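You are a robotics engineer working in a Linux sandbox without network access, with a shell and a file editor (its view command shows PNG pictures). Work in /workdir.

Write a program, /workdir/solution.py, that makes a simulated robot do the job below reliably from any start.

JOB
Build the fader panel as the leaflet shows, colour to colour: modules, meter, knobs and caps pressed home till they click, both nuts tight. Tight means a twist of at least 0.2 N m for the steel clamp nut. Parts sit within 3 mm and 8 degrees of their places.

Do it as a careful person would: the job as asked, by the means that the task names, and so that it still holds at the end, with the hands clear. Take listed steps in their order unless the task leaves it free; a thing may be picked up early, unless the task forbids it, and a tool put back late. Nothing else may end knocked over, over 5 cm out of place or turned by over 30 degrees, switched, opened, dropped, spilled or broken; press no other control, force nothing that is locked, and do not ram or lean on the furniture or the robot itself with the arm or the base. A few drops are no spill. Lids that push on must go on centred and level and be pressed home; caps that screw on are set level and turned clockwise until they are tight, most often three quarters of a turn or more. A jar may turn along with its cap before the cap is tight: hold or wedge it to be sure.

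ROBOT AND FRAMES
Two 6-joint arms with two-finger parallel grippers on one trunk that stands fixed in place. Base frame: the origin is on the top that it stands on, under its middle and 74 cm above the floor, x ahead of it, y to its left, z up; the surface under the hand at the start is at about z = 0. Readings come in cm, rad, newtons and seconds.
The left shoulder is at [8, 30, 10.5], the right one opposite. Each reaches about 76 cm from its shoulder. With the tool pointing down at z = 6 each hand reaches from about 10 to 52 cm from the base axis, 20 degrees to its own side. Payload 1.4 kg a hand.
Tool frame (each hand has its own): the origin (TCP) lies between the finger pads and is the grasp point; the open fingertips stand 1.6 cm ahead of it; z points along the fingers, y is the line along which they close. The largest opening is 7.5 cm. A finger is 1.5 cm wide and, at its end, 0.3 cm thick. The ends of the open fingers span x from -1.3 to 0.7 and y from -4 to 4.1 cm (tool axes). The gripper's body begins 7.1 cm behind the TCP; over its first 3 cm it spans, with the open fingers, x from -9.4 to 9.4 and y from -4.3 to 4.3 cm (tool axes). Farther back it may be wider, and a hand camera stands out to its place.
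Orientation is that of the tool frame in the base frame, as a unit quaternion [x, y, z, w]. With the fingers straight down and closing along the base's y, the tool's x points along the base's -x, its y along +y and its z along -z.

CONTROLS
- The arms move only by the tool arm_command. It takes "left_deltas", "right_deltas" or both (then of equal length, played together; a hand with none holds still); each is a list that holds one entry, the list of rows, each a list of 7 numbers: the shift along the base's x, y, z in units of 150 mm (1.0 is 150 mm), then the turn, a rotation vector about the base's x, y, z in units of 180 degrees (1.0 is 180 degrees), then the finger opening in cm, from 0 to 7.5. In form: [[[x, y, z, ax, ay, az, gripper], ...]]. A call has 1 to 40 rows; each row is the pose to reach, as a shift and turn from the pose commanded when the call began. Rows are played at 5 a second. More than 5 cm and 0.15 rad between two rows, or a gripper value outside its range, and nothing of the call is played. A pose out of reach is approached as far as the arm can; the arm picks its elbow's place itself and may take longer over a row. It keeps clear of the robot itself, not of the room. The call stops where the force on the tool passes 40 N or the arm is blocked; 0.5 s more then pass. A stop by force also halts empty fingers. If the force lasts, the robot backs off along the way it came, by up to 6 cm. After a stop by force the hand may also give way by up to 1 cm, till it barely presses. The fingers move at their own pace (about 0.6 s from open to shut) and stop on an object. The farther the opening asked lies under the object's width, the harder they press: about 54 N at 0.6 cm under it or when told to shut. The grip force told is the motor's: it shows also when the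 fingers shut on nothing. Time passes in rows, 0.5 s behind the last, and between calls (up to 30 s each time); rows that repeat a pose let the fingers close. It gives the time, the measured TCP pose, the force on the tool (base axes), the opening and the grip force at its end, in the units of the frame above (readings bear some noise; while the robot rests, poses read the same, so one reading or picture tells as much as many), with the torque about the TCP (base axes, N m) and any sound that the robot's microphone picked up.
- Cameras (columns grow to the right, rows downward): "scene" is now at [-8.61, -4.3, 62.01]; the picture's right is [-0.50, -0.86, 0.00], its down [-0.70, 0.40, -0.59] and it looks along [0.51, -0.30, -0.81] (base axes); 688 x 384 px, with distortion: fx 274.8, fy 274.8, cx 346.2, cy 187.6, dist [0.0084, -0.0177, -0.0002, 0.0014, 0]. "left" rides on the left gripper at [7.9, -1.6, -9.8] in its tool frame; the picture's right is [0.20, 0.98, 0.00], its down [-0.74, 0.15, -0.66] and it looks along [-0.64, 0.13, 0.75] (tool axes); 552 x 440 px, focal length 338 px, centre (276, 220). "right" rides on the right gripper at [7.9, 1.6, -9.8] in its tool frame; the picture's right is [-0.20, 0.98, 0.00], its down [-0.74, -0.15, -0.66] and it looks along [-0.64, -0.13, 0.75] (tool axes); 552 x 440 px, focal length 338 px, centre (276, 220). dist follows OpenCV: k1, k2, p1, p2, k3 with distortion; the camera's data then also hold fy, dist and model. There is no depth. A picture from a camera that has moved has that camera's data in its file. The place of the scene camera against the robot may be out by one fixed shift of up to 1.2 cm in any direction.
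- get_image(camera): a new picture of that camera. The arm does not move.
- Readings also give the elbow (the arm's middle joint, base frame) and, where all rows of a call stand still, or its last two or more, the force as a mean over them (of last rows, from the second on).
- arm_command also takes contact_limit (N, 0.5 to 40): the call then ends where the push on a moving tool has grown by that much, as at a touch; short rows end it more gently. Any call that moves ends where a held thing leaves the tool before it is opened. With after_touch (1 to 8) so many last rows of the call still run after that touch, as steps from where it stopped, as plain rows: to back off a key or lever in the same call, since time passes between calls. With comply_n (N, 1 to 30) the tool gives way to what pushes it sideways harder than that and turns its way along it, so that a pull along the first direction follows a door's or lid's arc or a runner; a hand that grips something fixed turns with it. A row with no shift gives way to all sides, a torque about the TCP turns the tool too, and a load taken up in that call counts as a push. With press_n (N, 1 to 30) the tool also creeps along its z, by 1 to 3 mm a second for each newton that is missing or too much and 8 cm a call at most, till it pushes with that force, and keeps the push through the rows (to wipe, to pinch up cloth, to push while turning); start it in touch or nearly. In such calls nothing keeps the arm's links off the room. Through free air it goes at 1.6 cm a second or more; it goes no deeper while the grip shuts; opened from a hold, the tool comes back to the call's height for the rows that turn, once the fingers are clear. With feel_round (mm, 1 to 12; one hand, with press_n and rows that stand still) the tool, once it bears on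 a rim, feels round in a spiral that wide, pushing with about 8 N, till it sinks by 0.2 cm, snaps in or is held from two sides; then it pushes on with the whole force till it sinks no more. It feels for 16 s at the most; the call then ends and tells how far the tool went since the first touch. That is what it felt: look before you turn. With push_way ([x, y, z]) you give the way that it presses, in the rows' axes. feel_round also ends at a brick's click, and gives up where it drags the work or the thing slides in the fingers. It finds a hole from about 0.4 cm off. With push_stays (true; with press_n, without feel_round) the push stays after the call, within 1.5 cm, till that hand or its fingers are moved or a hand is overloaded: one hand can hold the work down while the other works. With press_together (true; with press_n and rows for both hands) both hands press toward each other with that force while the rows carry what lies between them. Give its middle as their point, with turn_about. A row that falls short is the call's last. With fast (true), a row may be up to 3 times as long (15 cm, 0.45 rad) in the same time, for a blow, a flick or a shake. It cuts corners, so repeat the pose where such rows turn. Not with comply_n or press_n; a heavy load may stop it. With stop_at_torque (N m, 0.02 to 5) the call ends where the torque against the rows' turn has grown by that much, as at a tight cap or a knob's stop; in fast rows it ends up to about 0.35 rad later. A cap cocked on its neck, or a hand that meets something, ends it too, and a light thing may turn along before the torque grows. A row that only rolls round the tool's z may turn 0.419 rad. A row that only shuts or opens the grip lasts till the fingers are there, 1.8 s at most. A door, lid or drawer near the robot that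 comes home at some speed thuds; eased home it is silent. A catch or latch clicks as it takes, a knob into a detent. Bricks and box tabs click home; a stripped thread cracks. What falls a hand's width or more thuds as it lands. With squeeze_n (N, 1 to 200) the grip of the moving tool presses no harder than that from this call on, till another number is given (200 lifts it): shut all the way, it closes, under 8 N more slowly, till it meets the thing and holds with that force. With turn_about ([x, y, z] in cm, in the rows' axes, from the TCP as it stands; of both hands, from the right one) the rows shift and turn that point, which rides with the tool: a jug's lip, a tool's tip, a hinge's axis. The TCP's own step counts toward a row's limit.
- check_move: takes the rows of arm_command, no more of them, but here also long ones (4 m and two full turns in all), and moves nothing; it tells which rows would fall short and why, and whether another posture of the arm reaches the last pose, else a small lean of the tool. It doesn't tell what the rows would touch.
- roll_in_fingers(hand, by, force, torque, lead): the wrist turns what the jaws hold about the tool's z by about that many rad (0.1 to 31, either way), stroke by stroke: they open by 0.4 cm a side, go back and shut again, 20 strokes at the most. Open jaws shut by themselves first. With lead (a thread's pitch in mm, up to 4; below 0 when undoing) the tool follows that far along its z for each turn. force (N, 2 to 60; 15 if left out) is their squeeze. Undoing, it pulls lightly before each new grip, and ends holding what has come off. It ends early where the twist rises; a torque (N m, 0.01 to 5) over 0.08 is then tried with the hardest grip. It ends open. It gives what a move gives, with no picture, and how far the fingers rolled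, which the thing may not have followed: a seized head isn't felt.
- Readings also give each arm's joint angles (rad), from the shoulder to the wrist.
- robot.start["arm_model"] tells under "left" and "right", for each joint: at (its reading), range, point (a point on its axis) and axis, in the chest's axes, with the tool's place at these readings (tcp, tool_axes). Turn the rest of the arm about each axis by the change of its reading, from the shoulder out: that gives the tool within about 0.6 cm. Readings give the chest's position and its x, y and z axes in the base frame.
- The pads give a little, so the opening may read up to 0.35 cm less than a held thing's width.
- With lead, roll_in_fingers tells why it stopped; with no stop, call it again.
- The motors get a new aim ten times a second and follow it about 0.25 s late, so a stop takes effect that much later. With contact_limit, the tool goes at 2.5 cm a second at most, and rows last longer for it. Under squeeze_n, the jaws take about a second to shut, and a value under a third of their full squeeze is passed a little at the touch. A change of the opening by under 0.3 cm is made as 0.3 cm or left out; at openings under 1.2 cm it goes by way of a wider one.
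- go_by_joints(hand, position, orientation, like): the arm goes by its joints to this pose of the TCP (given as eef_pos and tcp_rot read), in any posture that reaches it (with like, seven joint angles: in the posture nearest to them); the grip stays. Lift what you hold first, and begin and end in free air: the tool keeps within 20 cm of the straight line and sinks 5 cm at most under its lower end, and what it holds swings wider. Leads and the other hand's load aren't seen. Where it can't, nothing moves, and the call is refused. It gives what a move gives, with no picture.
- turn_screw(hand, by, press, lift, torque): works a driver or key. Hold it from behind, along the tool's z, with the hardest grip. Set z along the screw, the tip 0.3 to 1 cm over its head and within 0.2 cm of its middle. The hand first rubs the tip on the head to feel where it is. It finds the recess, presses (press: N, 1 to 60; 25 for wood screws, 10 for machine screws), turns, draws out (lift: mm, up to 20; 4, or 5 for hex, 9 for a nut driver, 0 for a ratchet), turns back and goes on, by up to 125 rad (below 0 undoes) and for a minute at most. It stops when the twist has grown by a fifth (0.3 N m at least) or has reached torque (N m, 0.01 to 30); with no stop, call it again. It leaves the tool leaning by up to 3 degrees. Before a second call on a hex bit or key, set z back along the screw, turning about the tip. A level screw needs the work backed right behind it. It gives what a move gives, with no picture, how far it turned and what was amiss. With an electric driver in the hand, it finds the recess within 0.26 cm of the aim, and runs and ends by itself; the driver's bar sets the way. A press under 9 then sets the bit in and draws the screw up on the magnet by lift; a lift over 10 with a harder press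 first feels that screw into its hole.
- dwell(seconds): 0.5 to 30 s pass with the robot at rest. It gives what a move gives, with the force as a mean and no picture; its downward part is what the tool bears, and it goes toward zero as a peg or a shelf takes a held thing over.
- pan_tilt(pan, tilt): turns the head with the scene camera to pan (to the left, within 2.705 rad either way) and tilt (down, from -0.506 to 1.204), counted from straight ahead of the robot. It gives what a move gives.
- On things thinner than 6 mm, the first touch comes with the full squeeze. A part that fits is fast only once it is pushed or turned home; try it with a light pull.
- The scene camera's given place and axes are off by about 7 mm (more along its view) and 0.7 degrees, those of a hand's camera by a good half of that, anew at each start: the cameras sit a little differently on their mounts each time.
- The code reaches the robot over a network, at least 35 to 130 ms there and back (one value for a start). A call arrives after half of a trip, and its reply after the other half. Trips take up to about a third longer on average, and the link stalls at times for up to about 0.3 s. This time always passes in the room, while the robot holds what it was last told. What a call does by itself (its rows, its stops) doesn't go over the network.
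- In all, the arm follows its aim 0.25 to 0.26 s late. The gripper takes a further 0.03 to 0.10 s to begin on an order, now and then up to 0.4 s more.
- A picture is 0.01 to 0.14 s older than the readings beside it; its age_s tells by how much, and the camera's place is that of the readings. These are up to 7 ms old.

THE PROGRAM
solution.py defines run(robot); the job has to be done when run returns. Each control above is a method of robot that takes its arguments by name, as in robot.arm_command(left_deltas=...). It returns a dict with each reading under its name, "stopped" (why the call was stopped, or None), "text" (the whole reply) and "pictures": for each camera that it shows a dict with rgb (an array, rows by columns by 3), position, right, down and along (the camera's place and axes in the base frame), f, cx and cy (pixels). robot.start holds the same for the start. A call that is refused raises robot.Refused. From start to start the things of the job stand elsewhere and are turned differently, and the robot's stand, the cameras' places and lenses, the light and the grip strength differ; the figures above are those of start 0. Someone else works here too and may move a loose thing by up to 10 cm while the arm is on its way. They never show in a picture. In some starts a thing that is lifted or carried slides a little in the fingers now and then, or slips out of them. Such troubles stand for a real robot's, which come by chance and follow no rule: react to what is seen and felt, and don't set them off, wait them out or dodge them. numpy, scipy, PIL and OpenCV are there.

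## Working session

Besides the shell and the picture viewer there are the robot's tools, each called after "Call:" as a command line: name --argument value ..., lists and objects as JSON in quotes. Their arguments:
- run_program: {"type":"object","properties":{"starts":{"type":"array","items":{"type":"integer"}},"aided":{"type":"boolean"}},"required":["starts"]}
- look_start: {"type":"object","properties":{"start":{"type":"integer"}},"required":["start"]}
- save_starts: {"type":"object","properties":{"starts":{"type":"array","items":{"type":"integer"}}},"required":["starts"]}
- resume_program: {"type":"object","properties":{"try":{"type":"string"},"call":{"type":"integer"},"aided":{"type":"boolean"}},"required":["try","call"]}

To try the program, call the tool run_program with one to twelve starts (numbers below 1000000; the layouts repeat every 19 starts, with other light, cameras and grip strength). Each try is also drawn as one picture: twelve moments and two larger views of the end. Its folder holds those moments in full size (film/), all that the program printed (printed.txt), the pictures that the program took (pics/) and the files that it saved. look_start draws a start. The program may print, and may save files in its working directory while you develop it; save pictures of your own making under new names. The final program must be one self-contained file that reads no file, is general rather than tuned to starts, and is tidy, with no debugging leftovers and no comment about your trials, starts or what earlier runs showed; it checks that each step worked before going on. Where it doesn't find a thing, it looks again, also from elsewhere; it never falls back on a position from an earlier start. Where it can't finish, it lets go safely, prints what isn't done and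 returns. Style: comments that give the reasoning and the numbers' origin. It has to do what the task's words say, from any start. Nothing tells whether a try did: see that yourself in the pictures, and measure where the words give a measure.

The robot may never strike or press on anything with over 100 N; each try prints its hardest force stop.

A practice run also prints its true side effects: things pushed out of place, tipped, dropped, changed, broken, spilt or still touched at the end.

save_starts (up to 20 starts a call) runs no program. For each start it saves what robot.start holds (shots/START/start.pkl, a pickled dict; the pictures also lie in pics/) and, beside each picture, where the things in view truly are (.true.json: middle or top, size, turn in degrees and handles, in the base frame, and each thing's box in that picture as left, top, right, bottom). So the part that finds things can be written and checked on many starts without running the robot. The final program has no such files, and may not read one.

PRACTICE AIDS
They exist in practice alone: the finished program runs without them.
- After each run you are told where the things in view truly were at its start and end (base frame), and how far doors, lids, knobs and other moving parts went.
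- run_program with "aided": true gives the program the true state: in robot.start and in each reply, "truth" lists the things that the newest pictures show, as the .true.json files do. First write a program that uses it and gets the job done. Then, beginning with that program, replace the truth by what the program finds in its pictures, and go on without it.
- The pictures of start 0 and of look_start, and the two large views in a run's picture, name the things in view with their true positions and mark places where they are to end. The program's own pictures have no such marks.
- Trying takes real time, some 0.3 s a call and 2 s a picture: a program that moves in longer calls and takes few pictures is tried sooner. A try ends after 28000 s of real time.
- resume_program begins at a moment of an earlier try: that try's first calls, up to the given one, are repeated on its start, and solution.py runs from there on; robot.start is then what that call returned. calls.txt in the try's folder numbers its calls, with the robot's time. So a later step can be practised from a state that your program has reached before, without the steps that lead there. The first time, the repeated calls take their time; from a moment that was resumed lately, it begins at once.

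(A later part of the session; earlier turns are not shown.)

View /workdir/runs/037_start24/film.png

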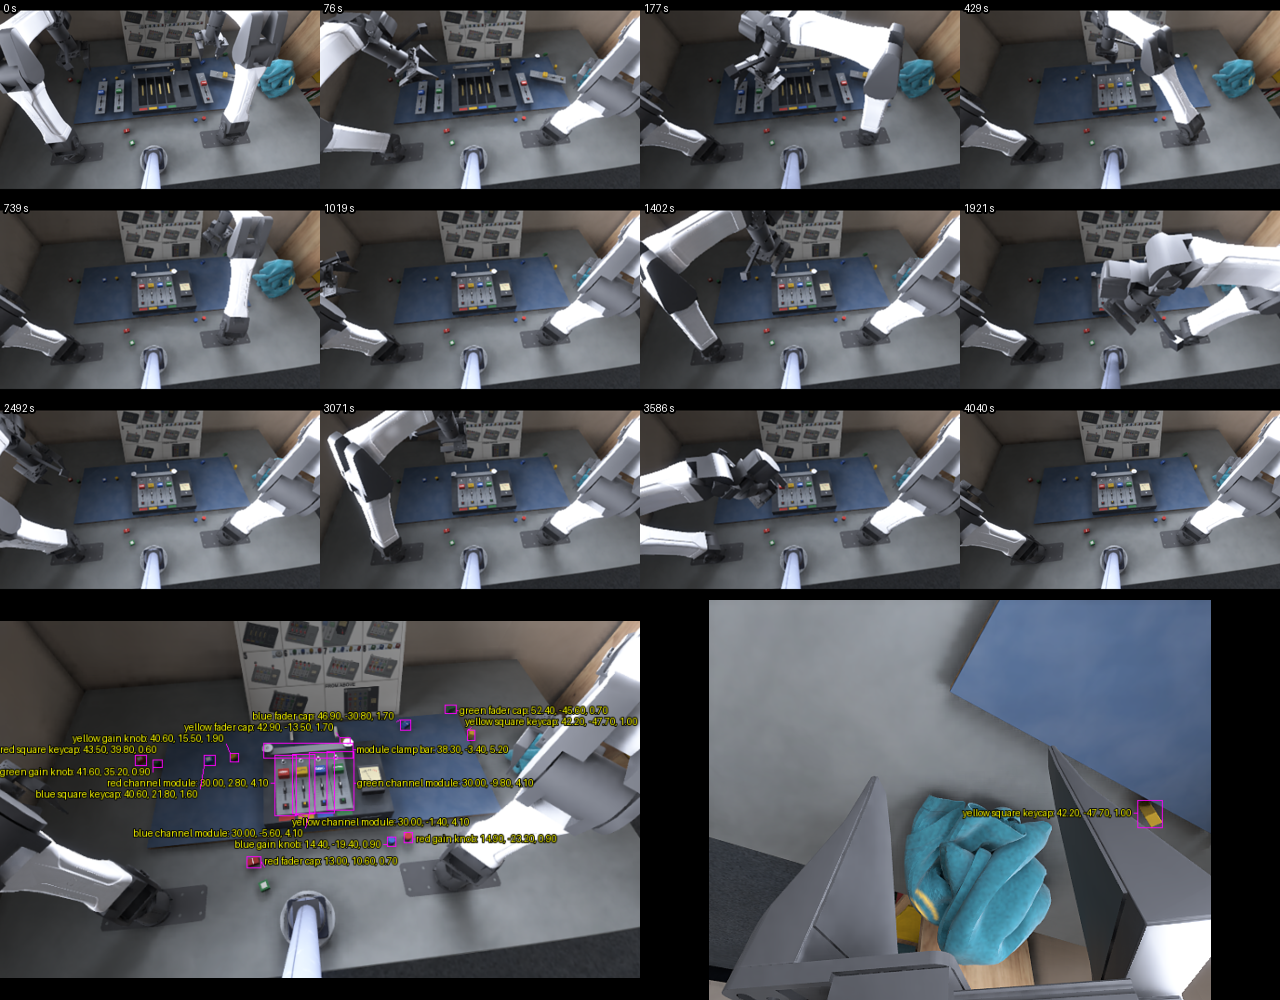

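```bash
cd /workdir; ls -la runs/037_start24 | head -30; cat dev/drive.py; cat dev/v.py; awk '$1>=317 && $1<=372' runs/037_start24/dev.txt | cut -c1-200
```

```text
total 11484
drwxr-xr-x  2 agent agent    4096 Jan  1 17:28 .
drwxr-xr-x 77 agent agent    4096 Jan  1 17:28 ..
-rw-r--r--  1 agent agent   48116 Jan  1  1970 calls.txt
-rw-r--r--  1 agent agent   54380 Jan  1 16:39 dev.txt
-rw-r--r--  1 agent agent 1378898 Jan  1  1970 film.png
-rw-r--r--  1 agent agent 2578458 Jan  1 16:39 looks.pkl
-rw-r--r--  1 agent agent 1231080 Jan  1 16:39 moves.pkl
-rw-r--r--  1 agent agent     275 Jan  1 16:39 printed.txt
-rw-r--r--  1 agent agent  544050 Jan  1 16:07 snap_1207.pkl
-rw-r--r--  1 agent agent  645368 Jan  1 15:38 snap_132.pkl
-rw-r--r--  1 agent agent  648285 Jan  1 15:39 snap_166.pkl
-rw-r--r--  1 agent agent  650483 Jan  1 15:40 snap_201.pkl
-rw-r--r--  1 agent agent  652668 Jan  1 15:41 snap_235.pkl
-rw-r--r--  1 agent agent  654778 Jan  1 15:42 snap_282.pkl
-rw-r--r--  1 agent agent  658900 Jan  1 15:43 snap_317.pkl
-rw-r--r--  1 agent agent  663256 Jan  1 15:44 snap_368.pkl
-rw-r--r--  1 agent agent  670639 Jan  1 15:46 snap_452.pkl
-rw-r--r--  1 agent agent  642029 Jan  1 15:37 snap_98.pkl
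-rw-r--r--  1 agent agent     129 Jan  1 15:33 solution.py
import sys; sys.path[:0]=['/workdir/dev','/workdir/src']
from j_job import *
import base, pickle, traceback, json, copyreg, os
np.set_printoptions(precision=2,suppress=True,linewidth=200,legacy='1.25')
def extra(r): return [l for l in r['text'].split('\n') if not l.startswith(('left_','right_','left joints','right joints','chest','head ','time','stops so far','stopped in'))]
KINDS={k.name:k for k in (MODULE,METER,BAR,NUT,KNOB,FADER,KEY)}
class P(pickle.Pickler):
    def persistent_id(s,o):
        if isinstance(o,Kind): return ('kind',o.name)
        if isinstance(o,Rec): return ('robot',)
        if isinstance(o,Picture): return ('pic',o.camera)
        if isinstance(o,(Shape,Fit)): return ('none',)
class U(pickle.Unpickler):
    def find_class(s,m,n): return super().find_class('j_job' if m=='i_job' else m,n)
    def persistent_load(s,p): return KINDS[p[1]] if p[0]=='kind' else s.robot if p[0]=='robot' else None
def load_snap(path,R=None):
    u=U(open(path,'rb')); u.robot=R; job=u.load(); B=job.bench; B.frame=CONSOLE.moved(B.console)
    for t in B.things: t.shape=t.kind.shapes[t.colour]; t.views=[]
    for t in B.things:
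        if t.seated and t.kind is not NUT: t.pose[2,3]=t.kind.seat
    B.rebuild()
    if not hasattr(job.planner,'failed'): job.planner.failed=[]
    for s in getattr(job,'nuts',[]): s.turns=getattr(s,'turns',0)
    for a in job.arms:
        if a.load: a.load.thing.shape=a.load.thing.kind.shapes[a.load.thing.colour]
    if not hasattr(job,'done'):
        job.farther={}; job.nuts=[]; job.tight=False; job.done=set()
        for a in job.arms: a.clicks=0; del a.model.sightings[12:]
        for st in STEPS:
            for p in st:
                if any(t.seated and t.kind is p[0] and t.colour==p[1] for t in B.things): job.done.add(p)
    return job
class Rec:
    def __init__(s,robot,n=0): s.r=robot; s.start=robot.start; s.Refused=robot.Refused; s.n=n; s.truth={}; s.t=0; base.REC=s
    def snapshot(s,job,name):
        keep=[a.reply for a in job.arms]
        for a in job.arms: a.reply={k:v for k,v in a.reply.items() if k!='pictures'}
        with open(f'snap_{s.n}.pkl','wb') as f: P(f).dump(job)
        say('=====',name,'cpu',round(time.process_time()))
        if name==open('/workdir/dev/stop.txt').read().strip(): raise Trouble('dev stop')
    def __getattr__(s,name):
        f=getattr(s.r,name)
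        def g(**kw):
            s.n+=1; r=f(**kw); s.t=r.get('time_s',s.t)
            for t in r.get('truth') or []: s.truth[t['name']]=t
            if name not in('get_image','check_move') and (extra(r) or r['stopped']): say('   !',name,r['stopped'],extra(r))
            return r
        return g
_look=Scout.look
def look(self,arm,*a,**k):
    p=_look(self,arm,*a,**k)
    with open('looks.pkl','ab') as f: pickle.dump(dict(n=self.robot.n,hand=arm.hand,camera=p.camera,mount=arm.model.mount,opening=arm.opening,anchored=p.anchored,console=self.bench.console,q=arm.q,force=arm.force,
        load=arm.load and (arm.load.thing.kind.name,arm.load.thing.colour,arm.load.hold,arm.load.usual),things=[(t.kind.name,t.colour,t.pose,t.seated,t.doubt) for t in self.bench.things]),f)
    return p
Scout.look=look
_cmd=Arm.command
def command(self,aims,free=True,**o):
    rec=dict(n=self.robot.n,hand=self.hand,aim0=self.aim.copy(),q0=self.q.copy(),side0=self.side.copy(),aims=np.array(aims),free=free,known=self.aim_known,leads=self.leads.copy(),t0=self.robot.t,o=o)
    r=_cmd(self,aims,free,**o); rec.update(q1=self.q.copy(),t1=self.robot.t,force=self.force,tau=self.chain.weight_torque(self.q),stopped=r['stopped'])
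    with open('moves.pkl','ab') as f: pickle.dump(rec,f)
    return r
Arm.command=command
def run(robot):
    R=Rec(robot)
    if robot.start['time_s']<1: job=Job(R)
    else:
        run,n,*rest=open('/workdir/dev/resume.txt').read().split(); R.n=int(n); job=load_snap(f'/workdir/runs/{run}/snap_{n}.pkl',R)
        if rest:
            import importlib; Job.work=importlib.import_module(rest[0]).experiment
    try:
        try: job.work()
        except Trouble as t: say('STOPPED',t,traceback.format_exc()); print('STOPPED',t)
        job.withdraw()
        say('UNDONE',job.undone(),'cpu',round(time.process_time())); print('UNDONE',job.undone())
    except Exception: say(traceback.format_exc()); print(traceback.format_exc()[-600:])
"""v.py RUN n1,n2,.. [half scale cols] [o]  -> view/a.png ; crops round the TCP, turned upright; o = overlay"""
import sys,glob,json,pickle; sys.path[:0]=['/workdir/dev','/workdir/src']
from j_job import *
from mont import mont
from tools import draw
KINDS={k.name:k for k in (MODULE,METER,BAR,NUT,KNOB,FADER,KEY)}
def looks(run):
    out={}
    with open(f'/workdir/runs/{run}/looks.pkl','rb') as f:
        while True:
            try: l=pickle.load(f); out[l['n']]=l
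            except EOFError: return out
@functools.lru_cache(None)
def files(run):
    ns=[int(l.split()[0]) for l in open(f'/workdir/runs/{run}/calls.txt') if 'get_image' in l]
    fs=sorted((f for f in glob.glob(f'/workdir/runs/{run}/pics/*.png') if '/000_' not in f),key=lambda f:int(f.split('/')[-1].split('_')[0]))
    return dict(zip(ns[::-1],fs[::-1]))
def picture(run,n,l=None):
    f=files(run)[n]; d=json.load(open(f[:-4]+'.json')); d['rgb']=cv2.imread(f)[...,::-1]
    p=Picture(d,f[:-4].split('_')[-1])
    if l: p.camera=l['camera']; p.blockers=[s.moved(inverse(l['mount'])) for s in gripper_solids(l['opening'])]
    return p
if __name__=='__main__':
    run=sys.argv[1]; ns=[int(v) for v in sys.argv[2].split(',')]; h,s,cols=(int(sys.argv[3]),float(sys.argv[4]),int(sys.argv[5])) if len(sys.argv)>5 else (0,1,3)
    ov=sys.argv[-1]=='o'; L=looks(run); ims=[]
    for n in ns:
        l=L.get(n); p=picture(run,n,l); im=p.rgb[...,::-1]; im=np.clip((im/max(120,np.percentile(im,99)))**.7*255,0,255).astype(np.uint8)
        im=cv2.resize(im,None,fx=s,fy=s,interpolation=cv2.INTER_CUBIC)
        if ov and l:
            if l['load']: draw(p,KINDS[l['load'][0]].shapes[l['load'][1]],inverse(l['mount'])@l['load'][2],im,s=s)
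            for k,c,T,seated,d in l['things']:
                if not seated: draw(p,KINDS[k].shapes[c],inverse(p.camera)@T,im,s=s,col=(255,0,255))
        if h: H=int(h*s); u,v=int(276*s),int(200*s); im=im[v-H:v+H,u-H:u+H]
        ims.append(cv2.rotate(im,cv2.ROTATE_180) if p.name!='scene' else im)
    mont(ims,'/workdir/view/a.png',cols,1,ns)
317 448s    look right 0.75 587 0.9 [-0.01 -0.    0.01] [ 0.02  0.02 -0.06]
317 448s  confirm clamp bar 0.86 43 [ 0.01 -0.   -0.01] [ 0.21  0.05 -0.32]
317 448s ===== None nut cpu 43
317 448s  plan nut [ 48.77 -39.87   1.65] 0 0.21 True ('right', True, 0.9, 6, 4.12)
320 455s    look right free 0.0 0
320 455s  plan nut [ 48.57 -39.62   1.75] 0 0.12 True ('right', True, 1.2, 6, 4.12)
324 466s    look right free 0.0 0
324 466s  plan nut [ 48.62 -39.53   1.77] 0 0.18 True ('right', True, 0.8, 6, 4.12)
327 471s  at pick [ 0.09 -0.06  0.04] [ 0.24 -0.22  0.98]
328 472s  gripped 2.46 2.52
331 474s    look right free 0.0 0 load 0.89 [0.08 0.01 1.02] [-0.14  0.21 -0.01]
332 479s    ! arm_command stopped in row 17 (right hand): the held thing left the tool; the commanded pose is now the measured one ['heard: thud']
332 479s TROUBLE the nut has left the fingers
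332 479s  plan nut [43.35 12.97  1.65] 0 0.31 True ('left', True, 0.1, 0, 4.12)
338 490s    look left free 0.44 10
338 490s  plan nut [43.21 12.86  1.67] 0 0.27 True ('left', True, 0.1, 0, 4.12)
340 493s     rest [  0.   0.   7. -16.   0.  -2.]
344 496s  at pick [ 0.05 -0.02  0.09] [1.1 0.1 0.6]
345 497s  gripped 2.46 2.52
348 499s    look left free 0.61 16 load 0.81 [ 0.03 -0.    1.06] [ 0.02  0.23 -0.  ]
352 510s    look left 0.68 658 1.5 [-0.02  0.04  0.04] [-0.    0.05  0.1 ] load 0.84 [-0.    0.01  1.11] [ 0.19  0.53 -0.  ]
352 510s   aim 3.6 1.02 [-0.15 -0.21] [1.02 0.61 0.12]
357 513s    look left 0.68 545 1.7 [0.01 0.07 0.05] [ 0.01 -0.01  0.11] load 0.9 [0.01 0.   1.09] [ 0.1   0.57 -0.  ]
357 513s   aim 0.8 0.3 [ 0.06 -0.01] [ 0.84 -1.03  2.21]
359 515s    look left 0.68 465 0.5 [0.05 0.02 0.11] [-0.05 -0.28  0.17] load 0.89 [ 0.06 -0.    1.03] [ 0.11  0.88 -0.  ]
359 515s  ## dip nut [ 0.06  0.07 -0.54] -0.54 [ 1.46 -1.04  2.53] [0.2 0.3 1. ] 0.0
362 517s    look left 0.68 456 0.6 [ 0.07 -0.    0.13] [ 0.03 -0.4  -0.07] load 0.83 [ 0.   -0.    1.08] [ 0.34  0.53 -0.  ]
362 517s  ## slid nut [0.01 0.03 0.03] 0.03 [ 0.51 -1.21 -0.71] [1.  1.  6.8]
368 522s    look left 0.67 729 1.2 [0.03 0.01 0.03] [-0.07 -0.07  0.09]
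368 522s  confirm nut 0.82 80 [-0.01 -0.02 -0.04] [0.46 0.15 0.06]
368 522s  ring left 18 6
368 522s ===== screw cpu 48
```

```bash
cd /workdir; cat src/b_vision.py
```

```text
from a_geometry import *

# ---------------------------------------------------------------------------
# Edge models, and fitting them to a picture.
# ---------------------------------------------------------------------------

# Across an edge, towards a face of such a colour, this mix of R, G and B grows.
# The mix for blue is nought for the duller blue of the mat.
KEYS = {None: (0, 0, 0), "light": (1, 1, 1), "dark": (-1, -1, -1),
        "red": (1, -0.6, -0.4), "yellow": (0.6, 0.4, -1), "green": (-0.6, 1, -0.4),
        "blue": (-0.2, -1, 0.9)}


class Solid:
    """A convex body, which hides what is behind it and is in the fingers' way."""

    def __init__(self, corners, planes=None):
        self.corners = np.asarray(corners, float)
        if planes is None:
            planes = np.unique(ConvexHull(self.corners).equations.round(5), axis=0)
        self.planes = planes

    def moved(self, T):
        return Solid(apply(T, self.corners), self.planes @ inverse(T))

    def clearance(self, points):
        """A lower bound of the points' distance from the body; below 0 inside it."""
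        return (points @ self.planes[:, :3].T + self.planes[:, 3]).max(axis=-1)


def box_solid(low, high):
    planes = np.c_[np.r_[np.eye(3), -np.eye(3)], np.r_[-np.asarray(high, float), low]]
    return Solid(list(itertools.product(*zip(low, high))), planes)


class Shape:
    """Points along the edges of a rigid thing, its solids, and its paint: (corners, colour).

    Each point has its edge's direction, the normals of the two faces that meet
    there, a radius (a rounded edge is seen that far out from the point), the way
    into the first face, and colour keys for when the edge is an outline or a crease.
    """

    FIELDS = ("point", "along", "face1", "face2", "inward", "radius", "outline_key",
              "crease_key", "weight")
    VECTORS = ("along", "face1", "face2", "inward")

    def __init__(self, step=0.4):
        self.step = step
        self.solids, self.paint = [], []
        for name in self.FIELDS:
            setattr(self, name, np.zeros(0 if name in ("radius", "weight") else (0, 3)))

    def add(self, point, along, face1, face2, inward, radius=0.0, outline=None, crease=None,
            weight=1.0):
        n = len(point)
        # The points of one edge share their errors, so a long edge counts less per point.
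        values = (point, along, face1, face2, inward, radius, KEYS[outline], KEYS[crease],
                  weight / np.sqrt(n))
        for name, value in zip(self.FIELDS, values):
            old = getattr(self, name)
            setattr(self, name, np.concatenate([old, np.broadcast_to(value, (n,) + old.shape[1:])]))

    def line(self, a, b, face1, face2, inward=None, **style):
        a, b = np.asarray(a, float), np.asarray(b, float)
        n = max(2, int(np.linalg.norm(b - a) / self.step + 0.437))
        share = (np.arange(n) + 1.0) / (n + 1)
        inward = -np.asarray(face2, float) if inward is None else inward
        self.add(a + share[:, None] * (b - a), unit(b - a), face1, face2, inward, **style)

    def rectangle(self, x0, x1, y0, y1, z):
        """The sides of a level rectangle, each with its outward normal."""
        return [((x0, y0, z), (x0, y1, z), -EX), ((x1, y0, z), (x1, y1, z), EX),
                ((x0, y0, z), (x1, y0, z), -EY), ((x0, y1, z), (x1, y1, z), EY)]

    def box(self, x0, x1, y0, y1, z0, z1, colour=None, crease=None, round_by=0.0, edges="tsb",
            weight=1.0):
        """A block; edges tells which count: top, sides (the upright ones), bottom."""
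        self.solids.append(box_solid((x0, y0, z0), (x1, y1, z1)))
        self.paint.append((self.solids[-1].corners, colour))
        r = round_by
        x0, x1, y0, y1 = x0 + r, x1 - r, y0 + r, y1 - r
        style = dict(radius=r, outline=colour, weight=weight)
        for letter, z, up in (("t", z1 - r, EZ), ("b", z0 + r, -EZ)):
            if letter in edges:
                for a, b, out in self.rectangle(x0, x1, y0, y1, z):
                    self.line(a, b, up, out, crease=crease if letter == "t" else None, **style)
        if "s" in edges:
            for (x, nx), (y, ny) in itertools.product(((x0, -EX), (x1, EX)), ((y0, -EY), (y1, EY))):
                self.line((x, y, z0 + r), (x, y, z1 - r), nx, ny, **style)

    def patch(self, x0, x1, y0, y1, z, colour, up=EZ, weight=1.0):
        """A rectangle printed on a level face."""
        self.paint.append((np.array(list(itertools.product((x0, x1), (y0, y1), (z,)))), colour))
        for a, b, out in self.rectangle(x0, x1, y0, y1, z):
            self.line(a, b, up, up, inward=-out, crease=colour, weight=weight)

    def pocket(self, x0, x1, y0, y1, z):
        """The rim of a recess, whose walls are darker than the face round it."""
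        for a, b, out in self.rectangle(x0, x1, y0, y1, z):
            self.line(a, b, EZ, -out, outline="light", crease="light")

    def round_points(self, x, y, z, radius):
        n = max(12, 4 * int(2 * np.pi * radius / self.step / 4 + 0.437))
        angle = np.arange(n) * 2 * np.pi / n
        out = np.c_[np.cos(angle), np.sin(angle), np.zeros(n)]
        return (x, y, z) + radius * out, np.cross(EZ, out), out

    def ring(self, x, y, z, radius, up=EZ, weight=1.0, **style):
        """The rim of a round end."""
        point, along, out = self.round_points(x, y, z, radius)
        self.add(point, along, up, out, -out, weight=2 * weight, **style)

    def disc(self, x, y, z, radius, colour, up=EZ, weight=1.0):
        """A round mark or hole on a level face."""
        point, along, out = self.round_points(x, y, z, radius)
        self.add(point, along, up, up, -out, crease=colour, weight=2 * weight)

    def shaft(self, x, y, z0, z1, radius, colour=None, weight=1.0):
        """The side of a cylinder, which is seen as two outlines."""
        for side in (1, -1):
            self.line((x, y, z0), (x, y, z1), np.zeros(3), np.zeros(3), radius=side * radius,
                      outline=colour, weight=weight)
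        angle = np.arange(12) * np.pi / 6
        self.solids.append(Solid([(x + radius * np.cos(a), y + radius * np.sin(a), z)
                                  for a in angle for z in (z0, z1)]))
        self.paint.append((self.solids[-1].corners, colour))

    def moved(self, T):
        out = Shape(self.step)
        for name in self.FIELDS:
            value = getattr(self, name)
            setattr(out, name, value @ T[:3, :3].T if name in self.VECTORS else value)
        out.point = apply(T, self.point)
        out.solids = [solid.moved(T) for solid in self.solids]
        out.paint = [(apply(T, corners), colour) for corners, colour in self.paint]
        return out

    @classmethod
    def joined(cls, shapes):
        out = cls()
        for name in cls.FIELDS:
            setattr(out, name, np.concatenate([getattr(s, name) for s in shapes]))
        out.solids = [solid for s in shapes for solid in s.solids]
        out.paint = [coat for s in shapes for coat in s.paint]
        return out


def hidden(points, solids, grow):
    """Which points (camera frame) lie behind one of the solids, each grown by grow."""
    if not solids or not len(points):
        return np.zeros(len(points), bool)
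    planes = np.concatenate([s.planes for s in solids]).astype(np.float32)
    first = np.cumsum([0] + [len(s.planes) for s in solids[:-1]])
    rate = planes[:, :3] @ points.T.astype(np.float32)
    rate[np.abs(rate) < 1e-6] = 1e-6
    share = (grow - planes[:, 3:]) / rate
    enter = np.maximum.reduceat(np.where(rate < 0, share, 0), first)
    leave = np.minimum.reduceat(np.where(rate > 0, share, 1), first)
    return (enter < leave).any(axis=0)


class Picture:
    """An image with its lens. blockers are solids in the camera's frame, such as the fingers."""

    def __init__(self, data, name="scene"):
        self.name, self.rgb = name, np.asarray(data["rgb"], np.uint8)
        self.height, self.width = self.rgb.shape[:2]
        self.focal = np.array([data["f"], data.get("fy", data["f"])], float)
        self.centre = np.array([data["cx"], data["cy"]]) - 0.5
        self.dist = np.asarray(data["dist"], float) if "dist" in data else None
        axes = np.c_[data["right"], data["down"], data["along"]]
        self.given = pose(data["position"], Rotation.from_matrix(axes).as_matrix())
        self.camera = self.given
        self.blockers = []
        grey = self.soft.mean(axis=2)
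        self.grain = max(0.15, 1.5 * float(np.median(np.abs(np.diff(grey, axis=1)))))

    @property
    @functools.lru_cache(maxsize=3)
    def soft(self):
        return cv2.GaussianBlur(self.rgb.astype(np.float32), (0, 0), 0.7)

    @property
    @functools.lru_cache(maxsize=1)
    def edge_field(self):
        """Strength and direction of the edges, as the cosine and sine of twice their normal's angle."""
        dx, dy = (cv2.Sobel(self.soft, cv2.CV_32F, *order, scale=0.25) for order in ((1, 0), (0, 1)))
        xx, xy, yy = (dx * dx).sum(2), (dx * dy).sum(2), (dy * dy).sum(2)
        clear = 4 * (2.5 * self.grain + 0.025 * self.soft.mean(axis=2)) ** 2
        return cv2.GaussianBlur(np.dstack([xx - yy, 2 * xy]) / (xx + yy + clear)[..., None], (0, 0), 1.3)

    def project(self, points):
        xy = points[..., :2] / np.maximum(points[..., 2:], 0.5)
        if self.dist is not None:
            k1, k2, p1, p2, k3 = self.dist
            x, y = xy[..., 0], xy[..., 1]
            r2 = np.minimum(x * x + y * y, 3.0)
            bulge = 1 + r2 * (k1 + r2 * (k2 + r2 * k3))
            xy = np.stack([x * bulge + 2 * p1 * x * y + p2 * (r2 + 2 * x * x),
                           y * bulge + p1 * (r2 + 2 * y * y) + 2 * p2 * x * y], axis=-1)
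        return xy * self.focal + self.centre

    def pixel(self, points):
        """Where points of the base frame appear."""
        return self.project(apply(inverse(self.camera), points))

    def on_level(self, pixel, z):
        """The points at height z (base frame) that pixels show."""
        xy = (np.asarray(pixel, float) - self.centre) / self.focal
        if self.dist is not None:
            xy = cv2.undistortPoints(xy.reshape(-1, 1, 2), np.eye(3), self.dist).reshape(xy.shape)
        ray = xy @ self.camera[:3, :2].T + self.camera[:3, 2]
        return self.camera[:3, 3] + ray * (np.asarray(z)[..., None] - self.camera[2, 3]) / np.minimum(ray[..., 2:], -1e-3)

    def inside(self, uv, border=3):
        return ((uv >= border) & (uv <= (self.width - 1 - border, self.height - 1 - border))).all(-1)

    def shows(self, points, solids=(), grow=0.1):
        """Which points (base frame) are in view, hidden neither by blockers nor by these solids."""
        back = inverse(self.camera)
        local = apply(back, points)
        seen = (local[:, 2] > 2) & self.inside(self.project(local))
        seen[seen] = ~hidden(local[seen], self.blockers + [s.moved(back) for s in solids], grow)
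        return seen

    def sample(self, uv, image=None):
        """Colours, or the values of another image, at an array (n, m, 2) of places."""
        image = self.soft if image is None else image
        return cv2.remap(image, uv.astype(np.float32), None, cv2.INTER_LINEAR,
                         borderMode=cv2.BORDER_REPLICATE)


class Edges:
    """The edge points of a shape that a picture shows when the shape is at T (camera frame)."""

    def __init__(self, picture, shape, T, blockers=(), anywhere=False):
        R = T[:3, :3].T
        point, along = apply(T, shape.point), shape.along @ R
        face1, face2, inward = shape.face1 @ R, shape.face2 @ R, shape.inward @ R
        sight = unit(point)
        seen1, seen2 = -(face1 * sight).sum(1), -(face2 * sight).sum(1)
        across = unit(np.cross(along, sight))
        curved = ~shape.face1.any(axis=1)
        outline = curved | (seen1 * seen2 < 0)
        away = np.where(curved, np.sign(shape.radius), np.sign(((face1 + face2) * across).sum(1)))
        point = point + across * (away * np.abs(shape.radius) * outline)[:, None]
        inward = np.where(outline[:, None], -across * away[:, None], inward)
        # A face seen edge-on brings two edges too close together to tell apart.
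        keep = curved | (np.maximum(seen1, seen2) > 0.15)
        keep &= outline | ((shape.radius == 0) & (np.minimum(seen1, seen2) > 0.12))
        keep &= (point[:, 2] > 2) & (np.abs((along * sight).sum(1)) < 0.97)
        if not anywhere:
            keep &= picture.inside(picture.project(point))
        index = np.flatnonzero(keep)
        near = point[index] - 0.05 * sight[index]
        covered = hidden(near, [s.moved(T) for s in shape.solids], -0.02)
        covered |= hidden(near - 0.25 * sight[index], list(blockers), 0.08)
        covered |= hidden(point[index], picture.blockers, 0.09)
        self.index = index = index[~covered]
        self.point, self.weight, self.outline = point[index], shape.weight[index], outline[index]
        self.uv = picture.project(self.point)
        self.tangent = unit(picture.project(self.point + 0.01 * along[index]) - self.uv)
        normal = self.tangent[:, ::-1] * (1, -1)
        into = picture.project(self.point + 0.01 * inward[index]) - self.uv
        self.normal = normal * np.where((normal * into).sum(1) < 0, -1, 1)[:, None]
        self.key = unit(np.where(self.outline[:, None], shape.outline_key[index],
                                 shape.crease_key[index]))
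        # How far each point moves across its edge, in pixels, for a small motion of the shape.
        depth = self.point[:, 2:]
        scaled = self.normal * picture.focal
        pull = np.c_[scaled, -(scaled * self.point[:, :2] / depth).sum(1)] / depth
        self.motion = np.c_[pull, np.cross(self.point, pull)]

    def __len__(self):
        return len(self.index)

    def profiles(self, picture, reach):
        """Edge strength (0 to 1) and raw contrast at half-pixel steps across each edge."""
        steps = np.arange(-2 * reach - 1, 2 * reach + 2) * 0.5
        places = self.uv[:, None] + steps[None, :, None] * self.normal[:, None]
        colour = sum(picture.sample(places + k * self.tangent[:, None]) for k in (-1.5, 0, 1.5)) / 3
        change = colour[:, 2:] - colour[:, :-2]
        contrast = np.linalg.norm(change, axis=2)
        keyed = np.einsum("nsc,nc->ns", change, self.key)
        contrast[(keyed < 0.1 * contrast) & self.key.any(axis=1)[:, None]] = 0
        contrast[~picture.inside(places[:, 1:-1], 1)] = 0
        # What counts as a clear edge scales with the grain and with the brightness there.
        clear = 2.5 * picture.grain + 0.025 * colour[:, 1:-1].mean(axis=2)
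        return steps[1:-1], contrast ** 2 / (contrast ** 2 + 2 * clear ** 2), contrast

    def match(self, picture, doubt):
        """Offset of the likeliest edge from each point, and its strength."""
        doubt = np.broadcast_to(doubt, len(self))
        steps, strength, contrast = self.profiles(picture, int(min(12, 2 + 2.5 * doubt.max())))
        peak = np.zeros_like(contrast, bool)
        peak[:, 1:-1] = (contrast[:, 1:-1] > contrast[:, :-2]) & (contrast[:, 1:-1] >= contrast[:, 2:])
        merit = peak * strength * contrast ** 0.5 * np.exp(-0.5 * (steps / doubt[:, None]) ** 2)
        best = np.clip(merit.argmax(axis=1), 1, len(steps) - 2)
        row = np.arange(len(self))
        a, b, c = (contrast[row, best + k] for k in (-1, 0, 1))
        offset = steps[best] + np.clip(0.25 * (c - a) / np.maximum(2 * b - a - c, 1e-6), -0.25, 0.25)
        return offset, strength[row, best] * peak[row, best]


def root(covariance):
    values, vectors = np.linalg.eigh(covariance)
    return vectors * np.sqrt(np.maximum(values, 1e-14))


class Fit:
    """A shape's pose T in the camera's frame, from its edges and a prior (T0, covariance).

    support is the share of the visible edge points that found an edge where the fit
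    puts them, count their number; information tells what the picture alone fixes.
    """

    NOISE = 0.35  # px: error of one whole edge

    def __init__(self, picture, shape, T0, covariance, blockers=(), start=None, search=True):
        self.T, self.covariance = T0 if start is None else start, covariance
        self.support, self.count, self.information = 0.0, 0, np.zeros((6, 6))
        S = root(covariance)
        z = np.zeros(6) if start is None else np.linalg.solve(S, six_of(start @ inverse(T0)))
        doubts = (1.5, 1.0, 0.8, 0.8) if search else (2.5, 1.5, 1.0, 0.8, 0.8)
        for round_ in range(2 * search + len(doubts)):
            edges = Edges(picture, shape, self.T, blockers)
            if len(edges) < 6:
                return
            J = edges.motion @ S
            if round_ < 2 * search:
                step = self.search(picture, edges, J, z, 1.0 if round_ == 0 else 0.4)
            else:
                doubt = doubts[round_ - 2 * search]
                offset, strength = edges.match(picture, doubt)
                step = np.zeros(6)
                for _ in range(4):
                    miss = (offset - J @ step) / (0.7 * doubt)
                    w = edges.weight * strength / (1 + miss ** 2) ** 2 / self.NOISE ** 2
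                    H = J.T @ (w[:, None] * J) + np.eye(6)
                    step = np.linalg.solve(H, J.T @ (w * offset) - z)
            z = z + step
            self.T = small_pose(S @ step) @ self.T
        self.covariance = S @ np.linalg.solve(H, S.T)
        self.information = edges.motion.T @ (w[:, None] * edges.motion)
        self.strain = float(np.linalg.norm(z))
        self.edges, self.found = edges, strength * (np.abs(offset - J @ step) < 1.0)
        self.count = len(edges)
        self.support = float(np.average(self.found, weights=edges.weight))

    @staticmethod
    def search(picture, edges, J, z, width):
        """The step that puts most points on edges: a random search that narrows down."""
        pick = np.unique(np.linspace(0, len(edges) - 1, 400).astype(int))
        size = width * np.linalg.norm(J, axis=1)
        reach = int(np.clip(3 * np.percentile(size, 80) + 2, 3, 45))
        strength = edges.profiles(picture, reach)[1][pick]
        J, weight, row = J[pick], edges.weight[pick] * len(edges) / len(pick), np.arange(len(pick))
        random = np.random.default_rng(0)
        best, steps = np.zeros((1, 6)), random.normal(size=(1500, 6)) * width
        # Directions in which the points move much are narrowed first.
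        gain, axes = np.linalg.eigh(J.T @ J / len(J))
        for blur in np.geomspace(max(0.8, reach / 7), 0.6, 5):
            table = cv2.GaussianBlur(strength, (2 * int(5 * blur) + 1, 1), 2 * blur, sigmaY=0.1,
                                     borderType=cv2.BORDER_CONSTANT) * np.sqrt(max(1, blur))
            steps = np.r_[best, steps]
            at = np.clip(np.rint(2 * (steps @ J.T + reach)).astype(int), 0, 4 * reach)
            score = table[row, at] @ weight - 0.25 * ((steps + z) ** 2).sum(1)
            best = steps[np.argsort(-score)[:12]]
            jitter = np.minimum(0.5 * width, 0.6 * blur / np.sqrt(gain + 1e-9))
            steps = np.repeat(best, 50, axis=0) + (random.normal(size=(600, 6)) * jitter) @ axes.T
        return best[0]


def best_fit(picture, shape, T0, covariance, blockers=(), tries=6, enough=0.7):
    """Fit() from several starts, for a prior so wide that it may lock on the wrong edges."""
    random, S = np.random.default_rng(1), root(covariance)
    best = Fit(picture, shape, T0, covariance, blockers)
    for _ in range(tries - 1):
        if best.support >= enough:
            break
        fit = Fit(picture, shape, T0, covariance, blockers, start=small_pose(S @ random.normal(size=6)) @ T0)
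        best = max(best, fit, key=lambda f: f.support * min(f.count, 60))
    return best
```

```bash
cd /workdir; f(){ echo "--- $1 $2..$3"; awk -v a=$2 -v b=$3 '$1>=a && $1<=b' runs/$1/dev.txt | cut -c1-${4:-190}; }; f 037_start31 345 400 330; f 037_start30 1035 1200 | grep -v ' look '
```

```text
--- 037_start31 345..400
345 471s    look right 0.74 435 2.3 [-0.02  0.04  0.09] [ 0.07 -0.16  0.06] load 0.49 [ 0.29 -0.01  1.05] [-0.08 -0.36  0.02]
345 471s   aim 2.5 0.79 [-0.17  0.03] [ 0.16  0.05 -0.18]
350 475s    look right 0.74 421 1.6 [-0.01  0.04  0.03] [ 0.05 -0.1   0.09] load 0.52 [ 0.22 -0.01  1.14] [-0.07 -0.34  0.03]
350 475s   aim 1.6 0.53 [0.11 0.02] [-0.02 -0.22  1.07]
352 476s    look right 0.74 434 1.9 [-0.03  0.04  0.03] [ 0.05 -0.1   0.01] load 0.53 [ 0.25 -0.02  1.11] [-0.16 -0.54  0.06]
352 476s   aim 0.8 0.51 [-0.05 -0.02] [ 0.05 -0.32  0.12]
354 478s    look right 0.76 430 0.8 [-0.05  0.05  0.12] [ 0.13 -0.7   0.05] load 0.52 [ 0.23 -0.02  1.13] [-0.11 -0.95  0.03]
354 478s  ## dip nut [-0.06 -0.02 -0.  ] -0.0 [-0.22 -1.07  0.16] [-1.4 -2.   2.8] 0.0
356 479s    look right 0.76 430 1.3 [0.12 0.06 0.2 ] [ 0.1  -1.17  0.05] load 0.52 [ 0.23 -0.02  1.12] [-0.07 -0.85  0.02]
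356 479s  ## firm nut [-0.06 -0.01  0.01] 0.01 [-0.2  -0.92  0.16] [-0.4  0.7 12.7]
358 480s    look right 0.69 426 5.0 [0.14 0.1  0.24] [ 0.23 -0.5   0.05] load 0.52 [ 0.23 -0.02  1.12] [-0.04 -0.61  0.01]
358 480s   aim 0.8 0.41 [ 0.06 -0.01] [-0.07 -0.49  0.31]
360 482s    look right 0.79 420 0.9 [-0.02  0.04  0.09] [ 0.11 -0.84  0.09] load 0.48 [ 0.25 -0.03  1.08] [-0.21 -0.37  0.08]
360 482s  ## dip nut [-0.01  0.01  0.02] 0.02 [ 0.2  -0.96  0.46] [-1.8 -0.5  4.8] 0.01
362 483s    look right 0.78 422 1.3 [ 0.1  -0.02  0.22] [ 0.1  -1.11 -0.01] load 0.48 [ 0.25 -0.03  1.08] [-0.21 -0.35  0.07]
362 483s  ## firm nut [-0.01  0.01  0.01] 0.01 [ 0.23 -0.94  0.25] [ 0.  -1.3 15. ]
364 485s    look right 0.74 432 2.8 [0.04 0.02 0.12] [ 0.05 -0.25  0.05] load 0.56 [ 0.24 -0.03  1.12] [-0.09 -0.42  0.02]
364 485s   aim 2.7 0.13 [-0.13 -0.13] [ 0.07 -0.54  0.61]
369 489s    look right 0.74 437 2.0 [-0.    0.03  0.08] [ 0.12 -0.14  0.  ] load 0.47 [ 0.21 -0.02  1.14] [-0.11 -0.25  0.04]
369 489s   aim 0.3 0.47 [-0.01  0.01] [ 0.92 -0.87 -1.36]
371 490s    look right 0.74 435 0.7 [-0.06  0.05  0.07] [ 0.19 -0.6   0.05] load 0.52 [ 0.21 -0.02  1.15] [-0.08 -0.9   0.03]
371 490s  ## dip nut [-0.01  0.   -0.02] -0.02 [ 0.54 -1.88 -1.4 ] [-2.9 -2.3  5.4] 0.03
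373 492s    look right 0.77 434 1.4 [0.13 0.04 0.22] [ 0.11 -1.17  0.02] load 0.5 [ 0.2  -0.02  1.15] [-0.03 -0.87 -0.01]
373 492s  ## firm nut [-0.   -0.01 -0.02] -0.02 [ 0.12 -1.31 -0.86] [-2.  -1.7 13.3]
375 493s    look right 0.73 441 2.7 [0.07 0.03 0.11] [ 0.06 -0.28 -0.03] load 0.5 [ 0.23 -0.01  1.09] [ 0.05  0.11 -0.03]
375 493s   aim 2.0 0.58 [-0.13 -0.06] [ 0.78 -0.42 -1.29]
378 495s    look right 0.72 429 1.8 [0.04 0.01 0.04] [ 0.02 -0.13  0.07] load 0.51 [ 0.22 -0.02  1.12] [-0.06 -0.6   0.02]
378 495s   aim 0.5 0.58 [-0.03 -0.02] [ 0.29 -1.13  0.6 ]
379 497s    ! arm_command stopped in row 2 (right hand): the force on the tool passed its limit at 40 N (the readings are from after the stop); the commanded pose is now the measured one []
379 497s TROUBLE the right arm was stopped: stopped in row 2 (right hand): the force on the tool passed its limit at 40 N (the readings are from after the stop); the commanded pose is now the measured one
383 506s    look right free 0.0 0 load 0.89 [ 0.22 -0.04  1.16] [-0.1   0.05  0.03]
383 506s  lay down at [ 35.23 -48.59   1.72] 6 0.7
389 512s    look right free 0.0 0
389 512s  plan nut [ 35.21 -48.44   1.75] 0 0.25 True ('right', True, 0.1, 0, 4.12)
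392 518s    look right free 0.0 0
392 518s  plan nut [ 35.25 -48.42   1.71] 0 0.36 True ('right', True, 0.0, 0, 4.12)
395 523s  at pick [ 0.05 -0.    0.05] [0.   0.17 1.25]
396 524s  gripped 2.32 2.52
399 526s    look right free 0.0 0 load 0.88 [ 0.01 -0.01  0.97] [ 0.01 -0.17  0.  ]
--- 037_start30 1035..1200
1039 1365s  confirm green knob 0.92 54 [-0.02  0.02  0.06] [-0.29  0.03 -0.04]
1039 1365s ===== red fader cap cpu 88
1039 1365s  plan red fader cap [16.11 30.06  0.69] 90 0.13 False ('left', False, 31.2, 27, 3.0999999999999996)
1044 1377s  plan red fader cap [15.99 29.45  0.68] 90 0.12 False ('left', False, 25.3, 22, 2.0)
1049 1387s  plan red fader cap [16.11 29.54  0.68] 90 0.11 False None
1054 1395s  plan red fader cap [16.12 29.52  0.68] 90 0.11 False None
1061 1411s  plan red fader cap [16.04 29.51  0.68] 90 0.12 False None
1064 1418s  plan red fader cap [16.05 29.38  0.68] 90 0.15 False None
1067 1425s  plan red fader cap [16.09 29.52  0.68] 90 0.13 False None
1070 1431s  plan red fader cap [16.05 29.51  0.68] 90 0.12 False None
1073 1437s  plan red fader cap [15.97 29.58  0.68] 90 0.12 False ('left', False, 25.3, 22, 2.0)
1076 1454s    ! arm_command None ["left hand out of reach, approached as far as the arm can: row 29 (row 29: the arm would meet the robot's body; short by 0.4 cm and 0.0 rad)"]
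1077 1454s TROUBLE no sure way to take the red fader cap
1077 1454s  plan red fader cap [16.12 29.45  0.68] 90 0.12 False None
1083 1467s  plan red fader cap [16.11 29.56  0.68] 90 0.11 True None
1088 1475s  plan red fader cap [16.13 29.51  0.68] 90 0.1 True None
1093 1482s  plan red fader cap [16.14 29.52  0.68] 90 0.1 True None
1098 1489s  plan red fader cap [16.17 29.52  0.68] 90 0.12 True None
1103 1497s  plan red fader cap [16.09 29.54  0.68] 90 0.22 True None
1108 1505s  plan red fader cap [16.12 29.49  0.68] 90 0.11 True None
1112 1511s  plan red fader cap [16.11 29.51  0.68] 90 0.11 True None
1117 1519s  plan red fader cap [16.13 29.58  0.68] 90 0.18 True None
1121 1526s TROUBLE no sure way to take the red fader cap
1121 1526s  plan red fader cap [16.11 29.59  0.68] 90 0.09 True None
1126 1533s  plan red fader cap [16.1  29.5   0.68] 90 0.1 True None
1131 1539s  plan red fader cap [16.12 29.52  0.68] 90 0.1 True None
1135 1545s  plan red fader cap [16.1  29.49  0.68] 90 0.23 True None
1139 1551s  plan red fader cap [16.1  29.49  0.68] 90 0.2 True None
1143 1557s  plan red fader cap [16.12 29.52  0.68] 90 0.09 True None
1147 1563s  plan red fader cap [16.11 29.49  0.68] 90 0.09 True None
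1152 1570s  plan red fader cap [16.11 29.55  0.68] 90 0.13 True None
1157 1577s  plan red fader cap [16.09 29.5   0.68] 90 0.23 True None
1161 1584s TROUBLE no sure way to take the red fader cap
1161 1584s  plan red fader cap [16.12 29.49  0.68] 90 0.11 True None
1166 1592s  plan red fader cap [16.11 29.41  0.68] 90 0.12 True None
1171 1599s  plan red fader cap [16.16 29.48  0.69] 90 0.1 True None
1175 1605s  plan red fader cap [16.13 29.47  0.68] 90 0.11 True None
1180 1612s  plan red fader cap [16.15 29.52  0.69] 90 0.11 True ('left', False, 19.0, 27, 3.0999999999999996)
1183 1619s  plan red fader cap [15.96 29.46  0.68] 90 0.12 True ('left', False, 25.3, 22, 2.0)
1188 1631s  at pick [-0.11 -0.03 -0.03] [-0.25  1.44  1.65]
1189 1632s  gripped 1.25 1.3
1195 1642s  lay down at [31.04 22.54  1.94] 90 16.3
```

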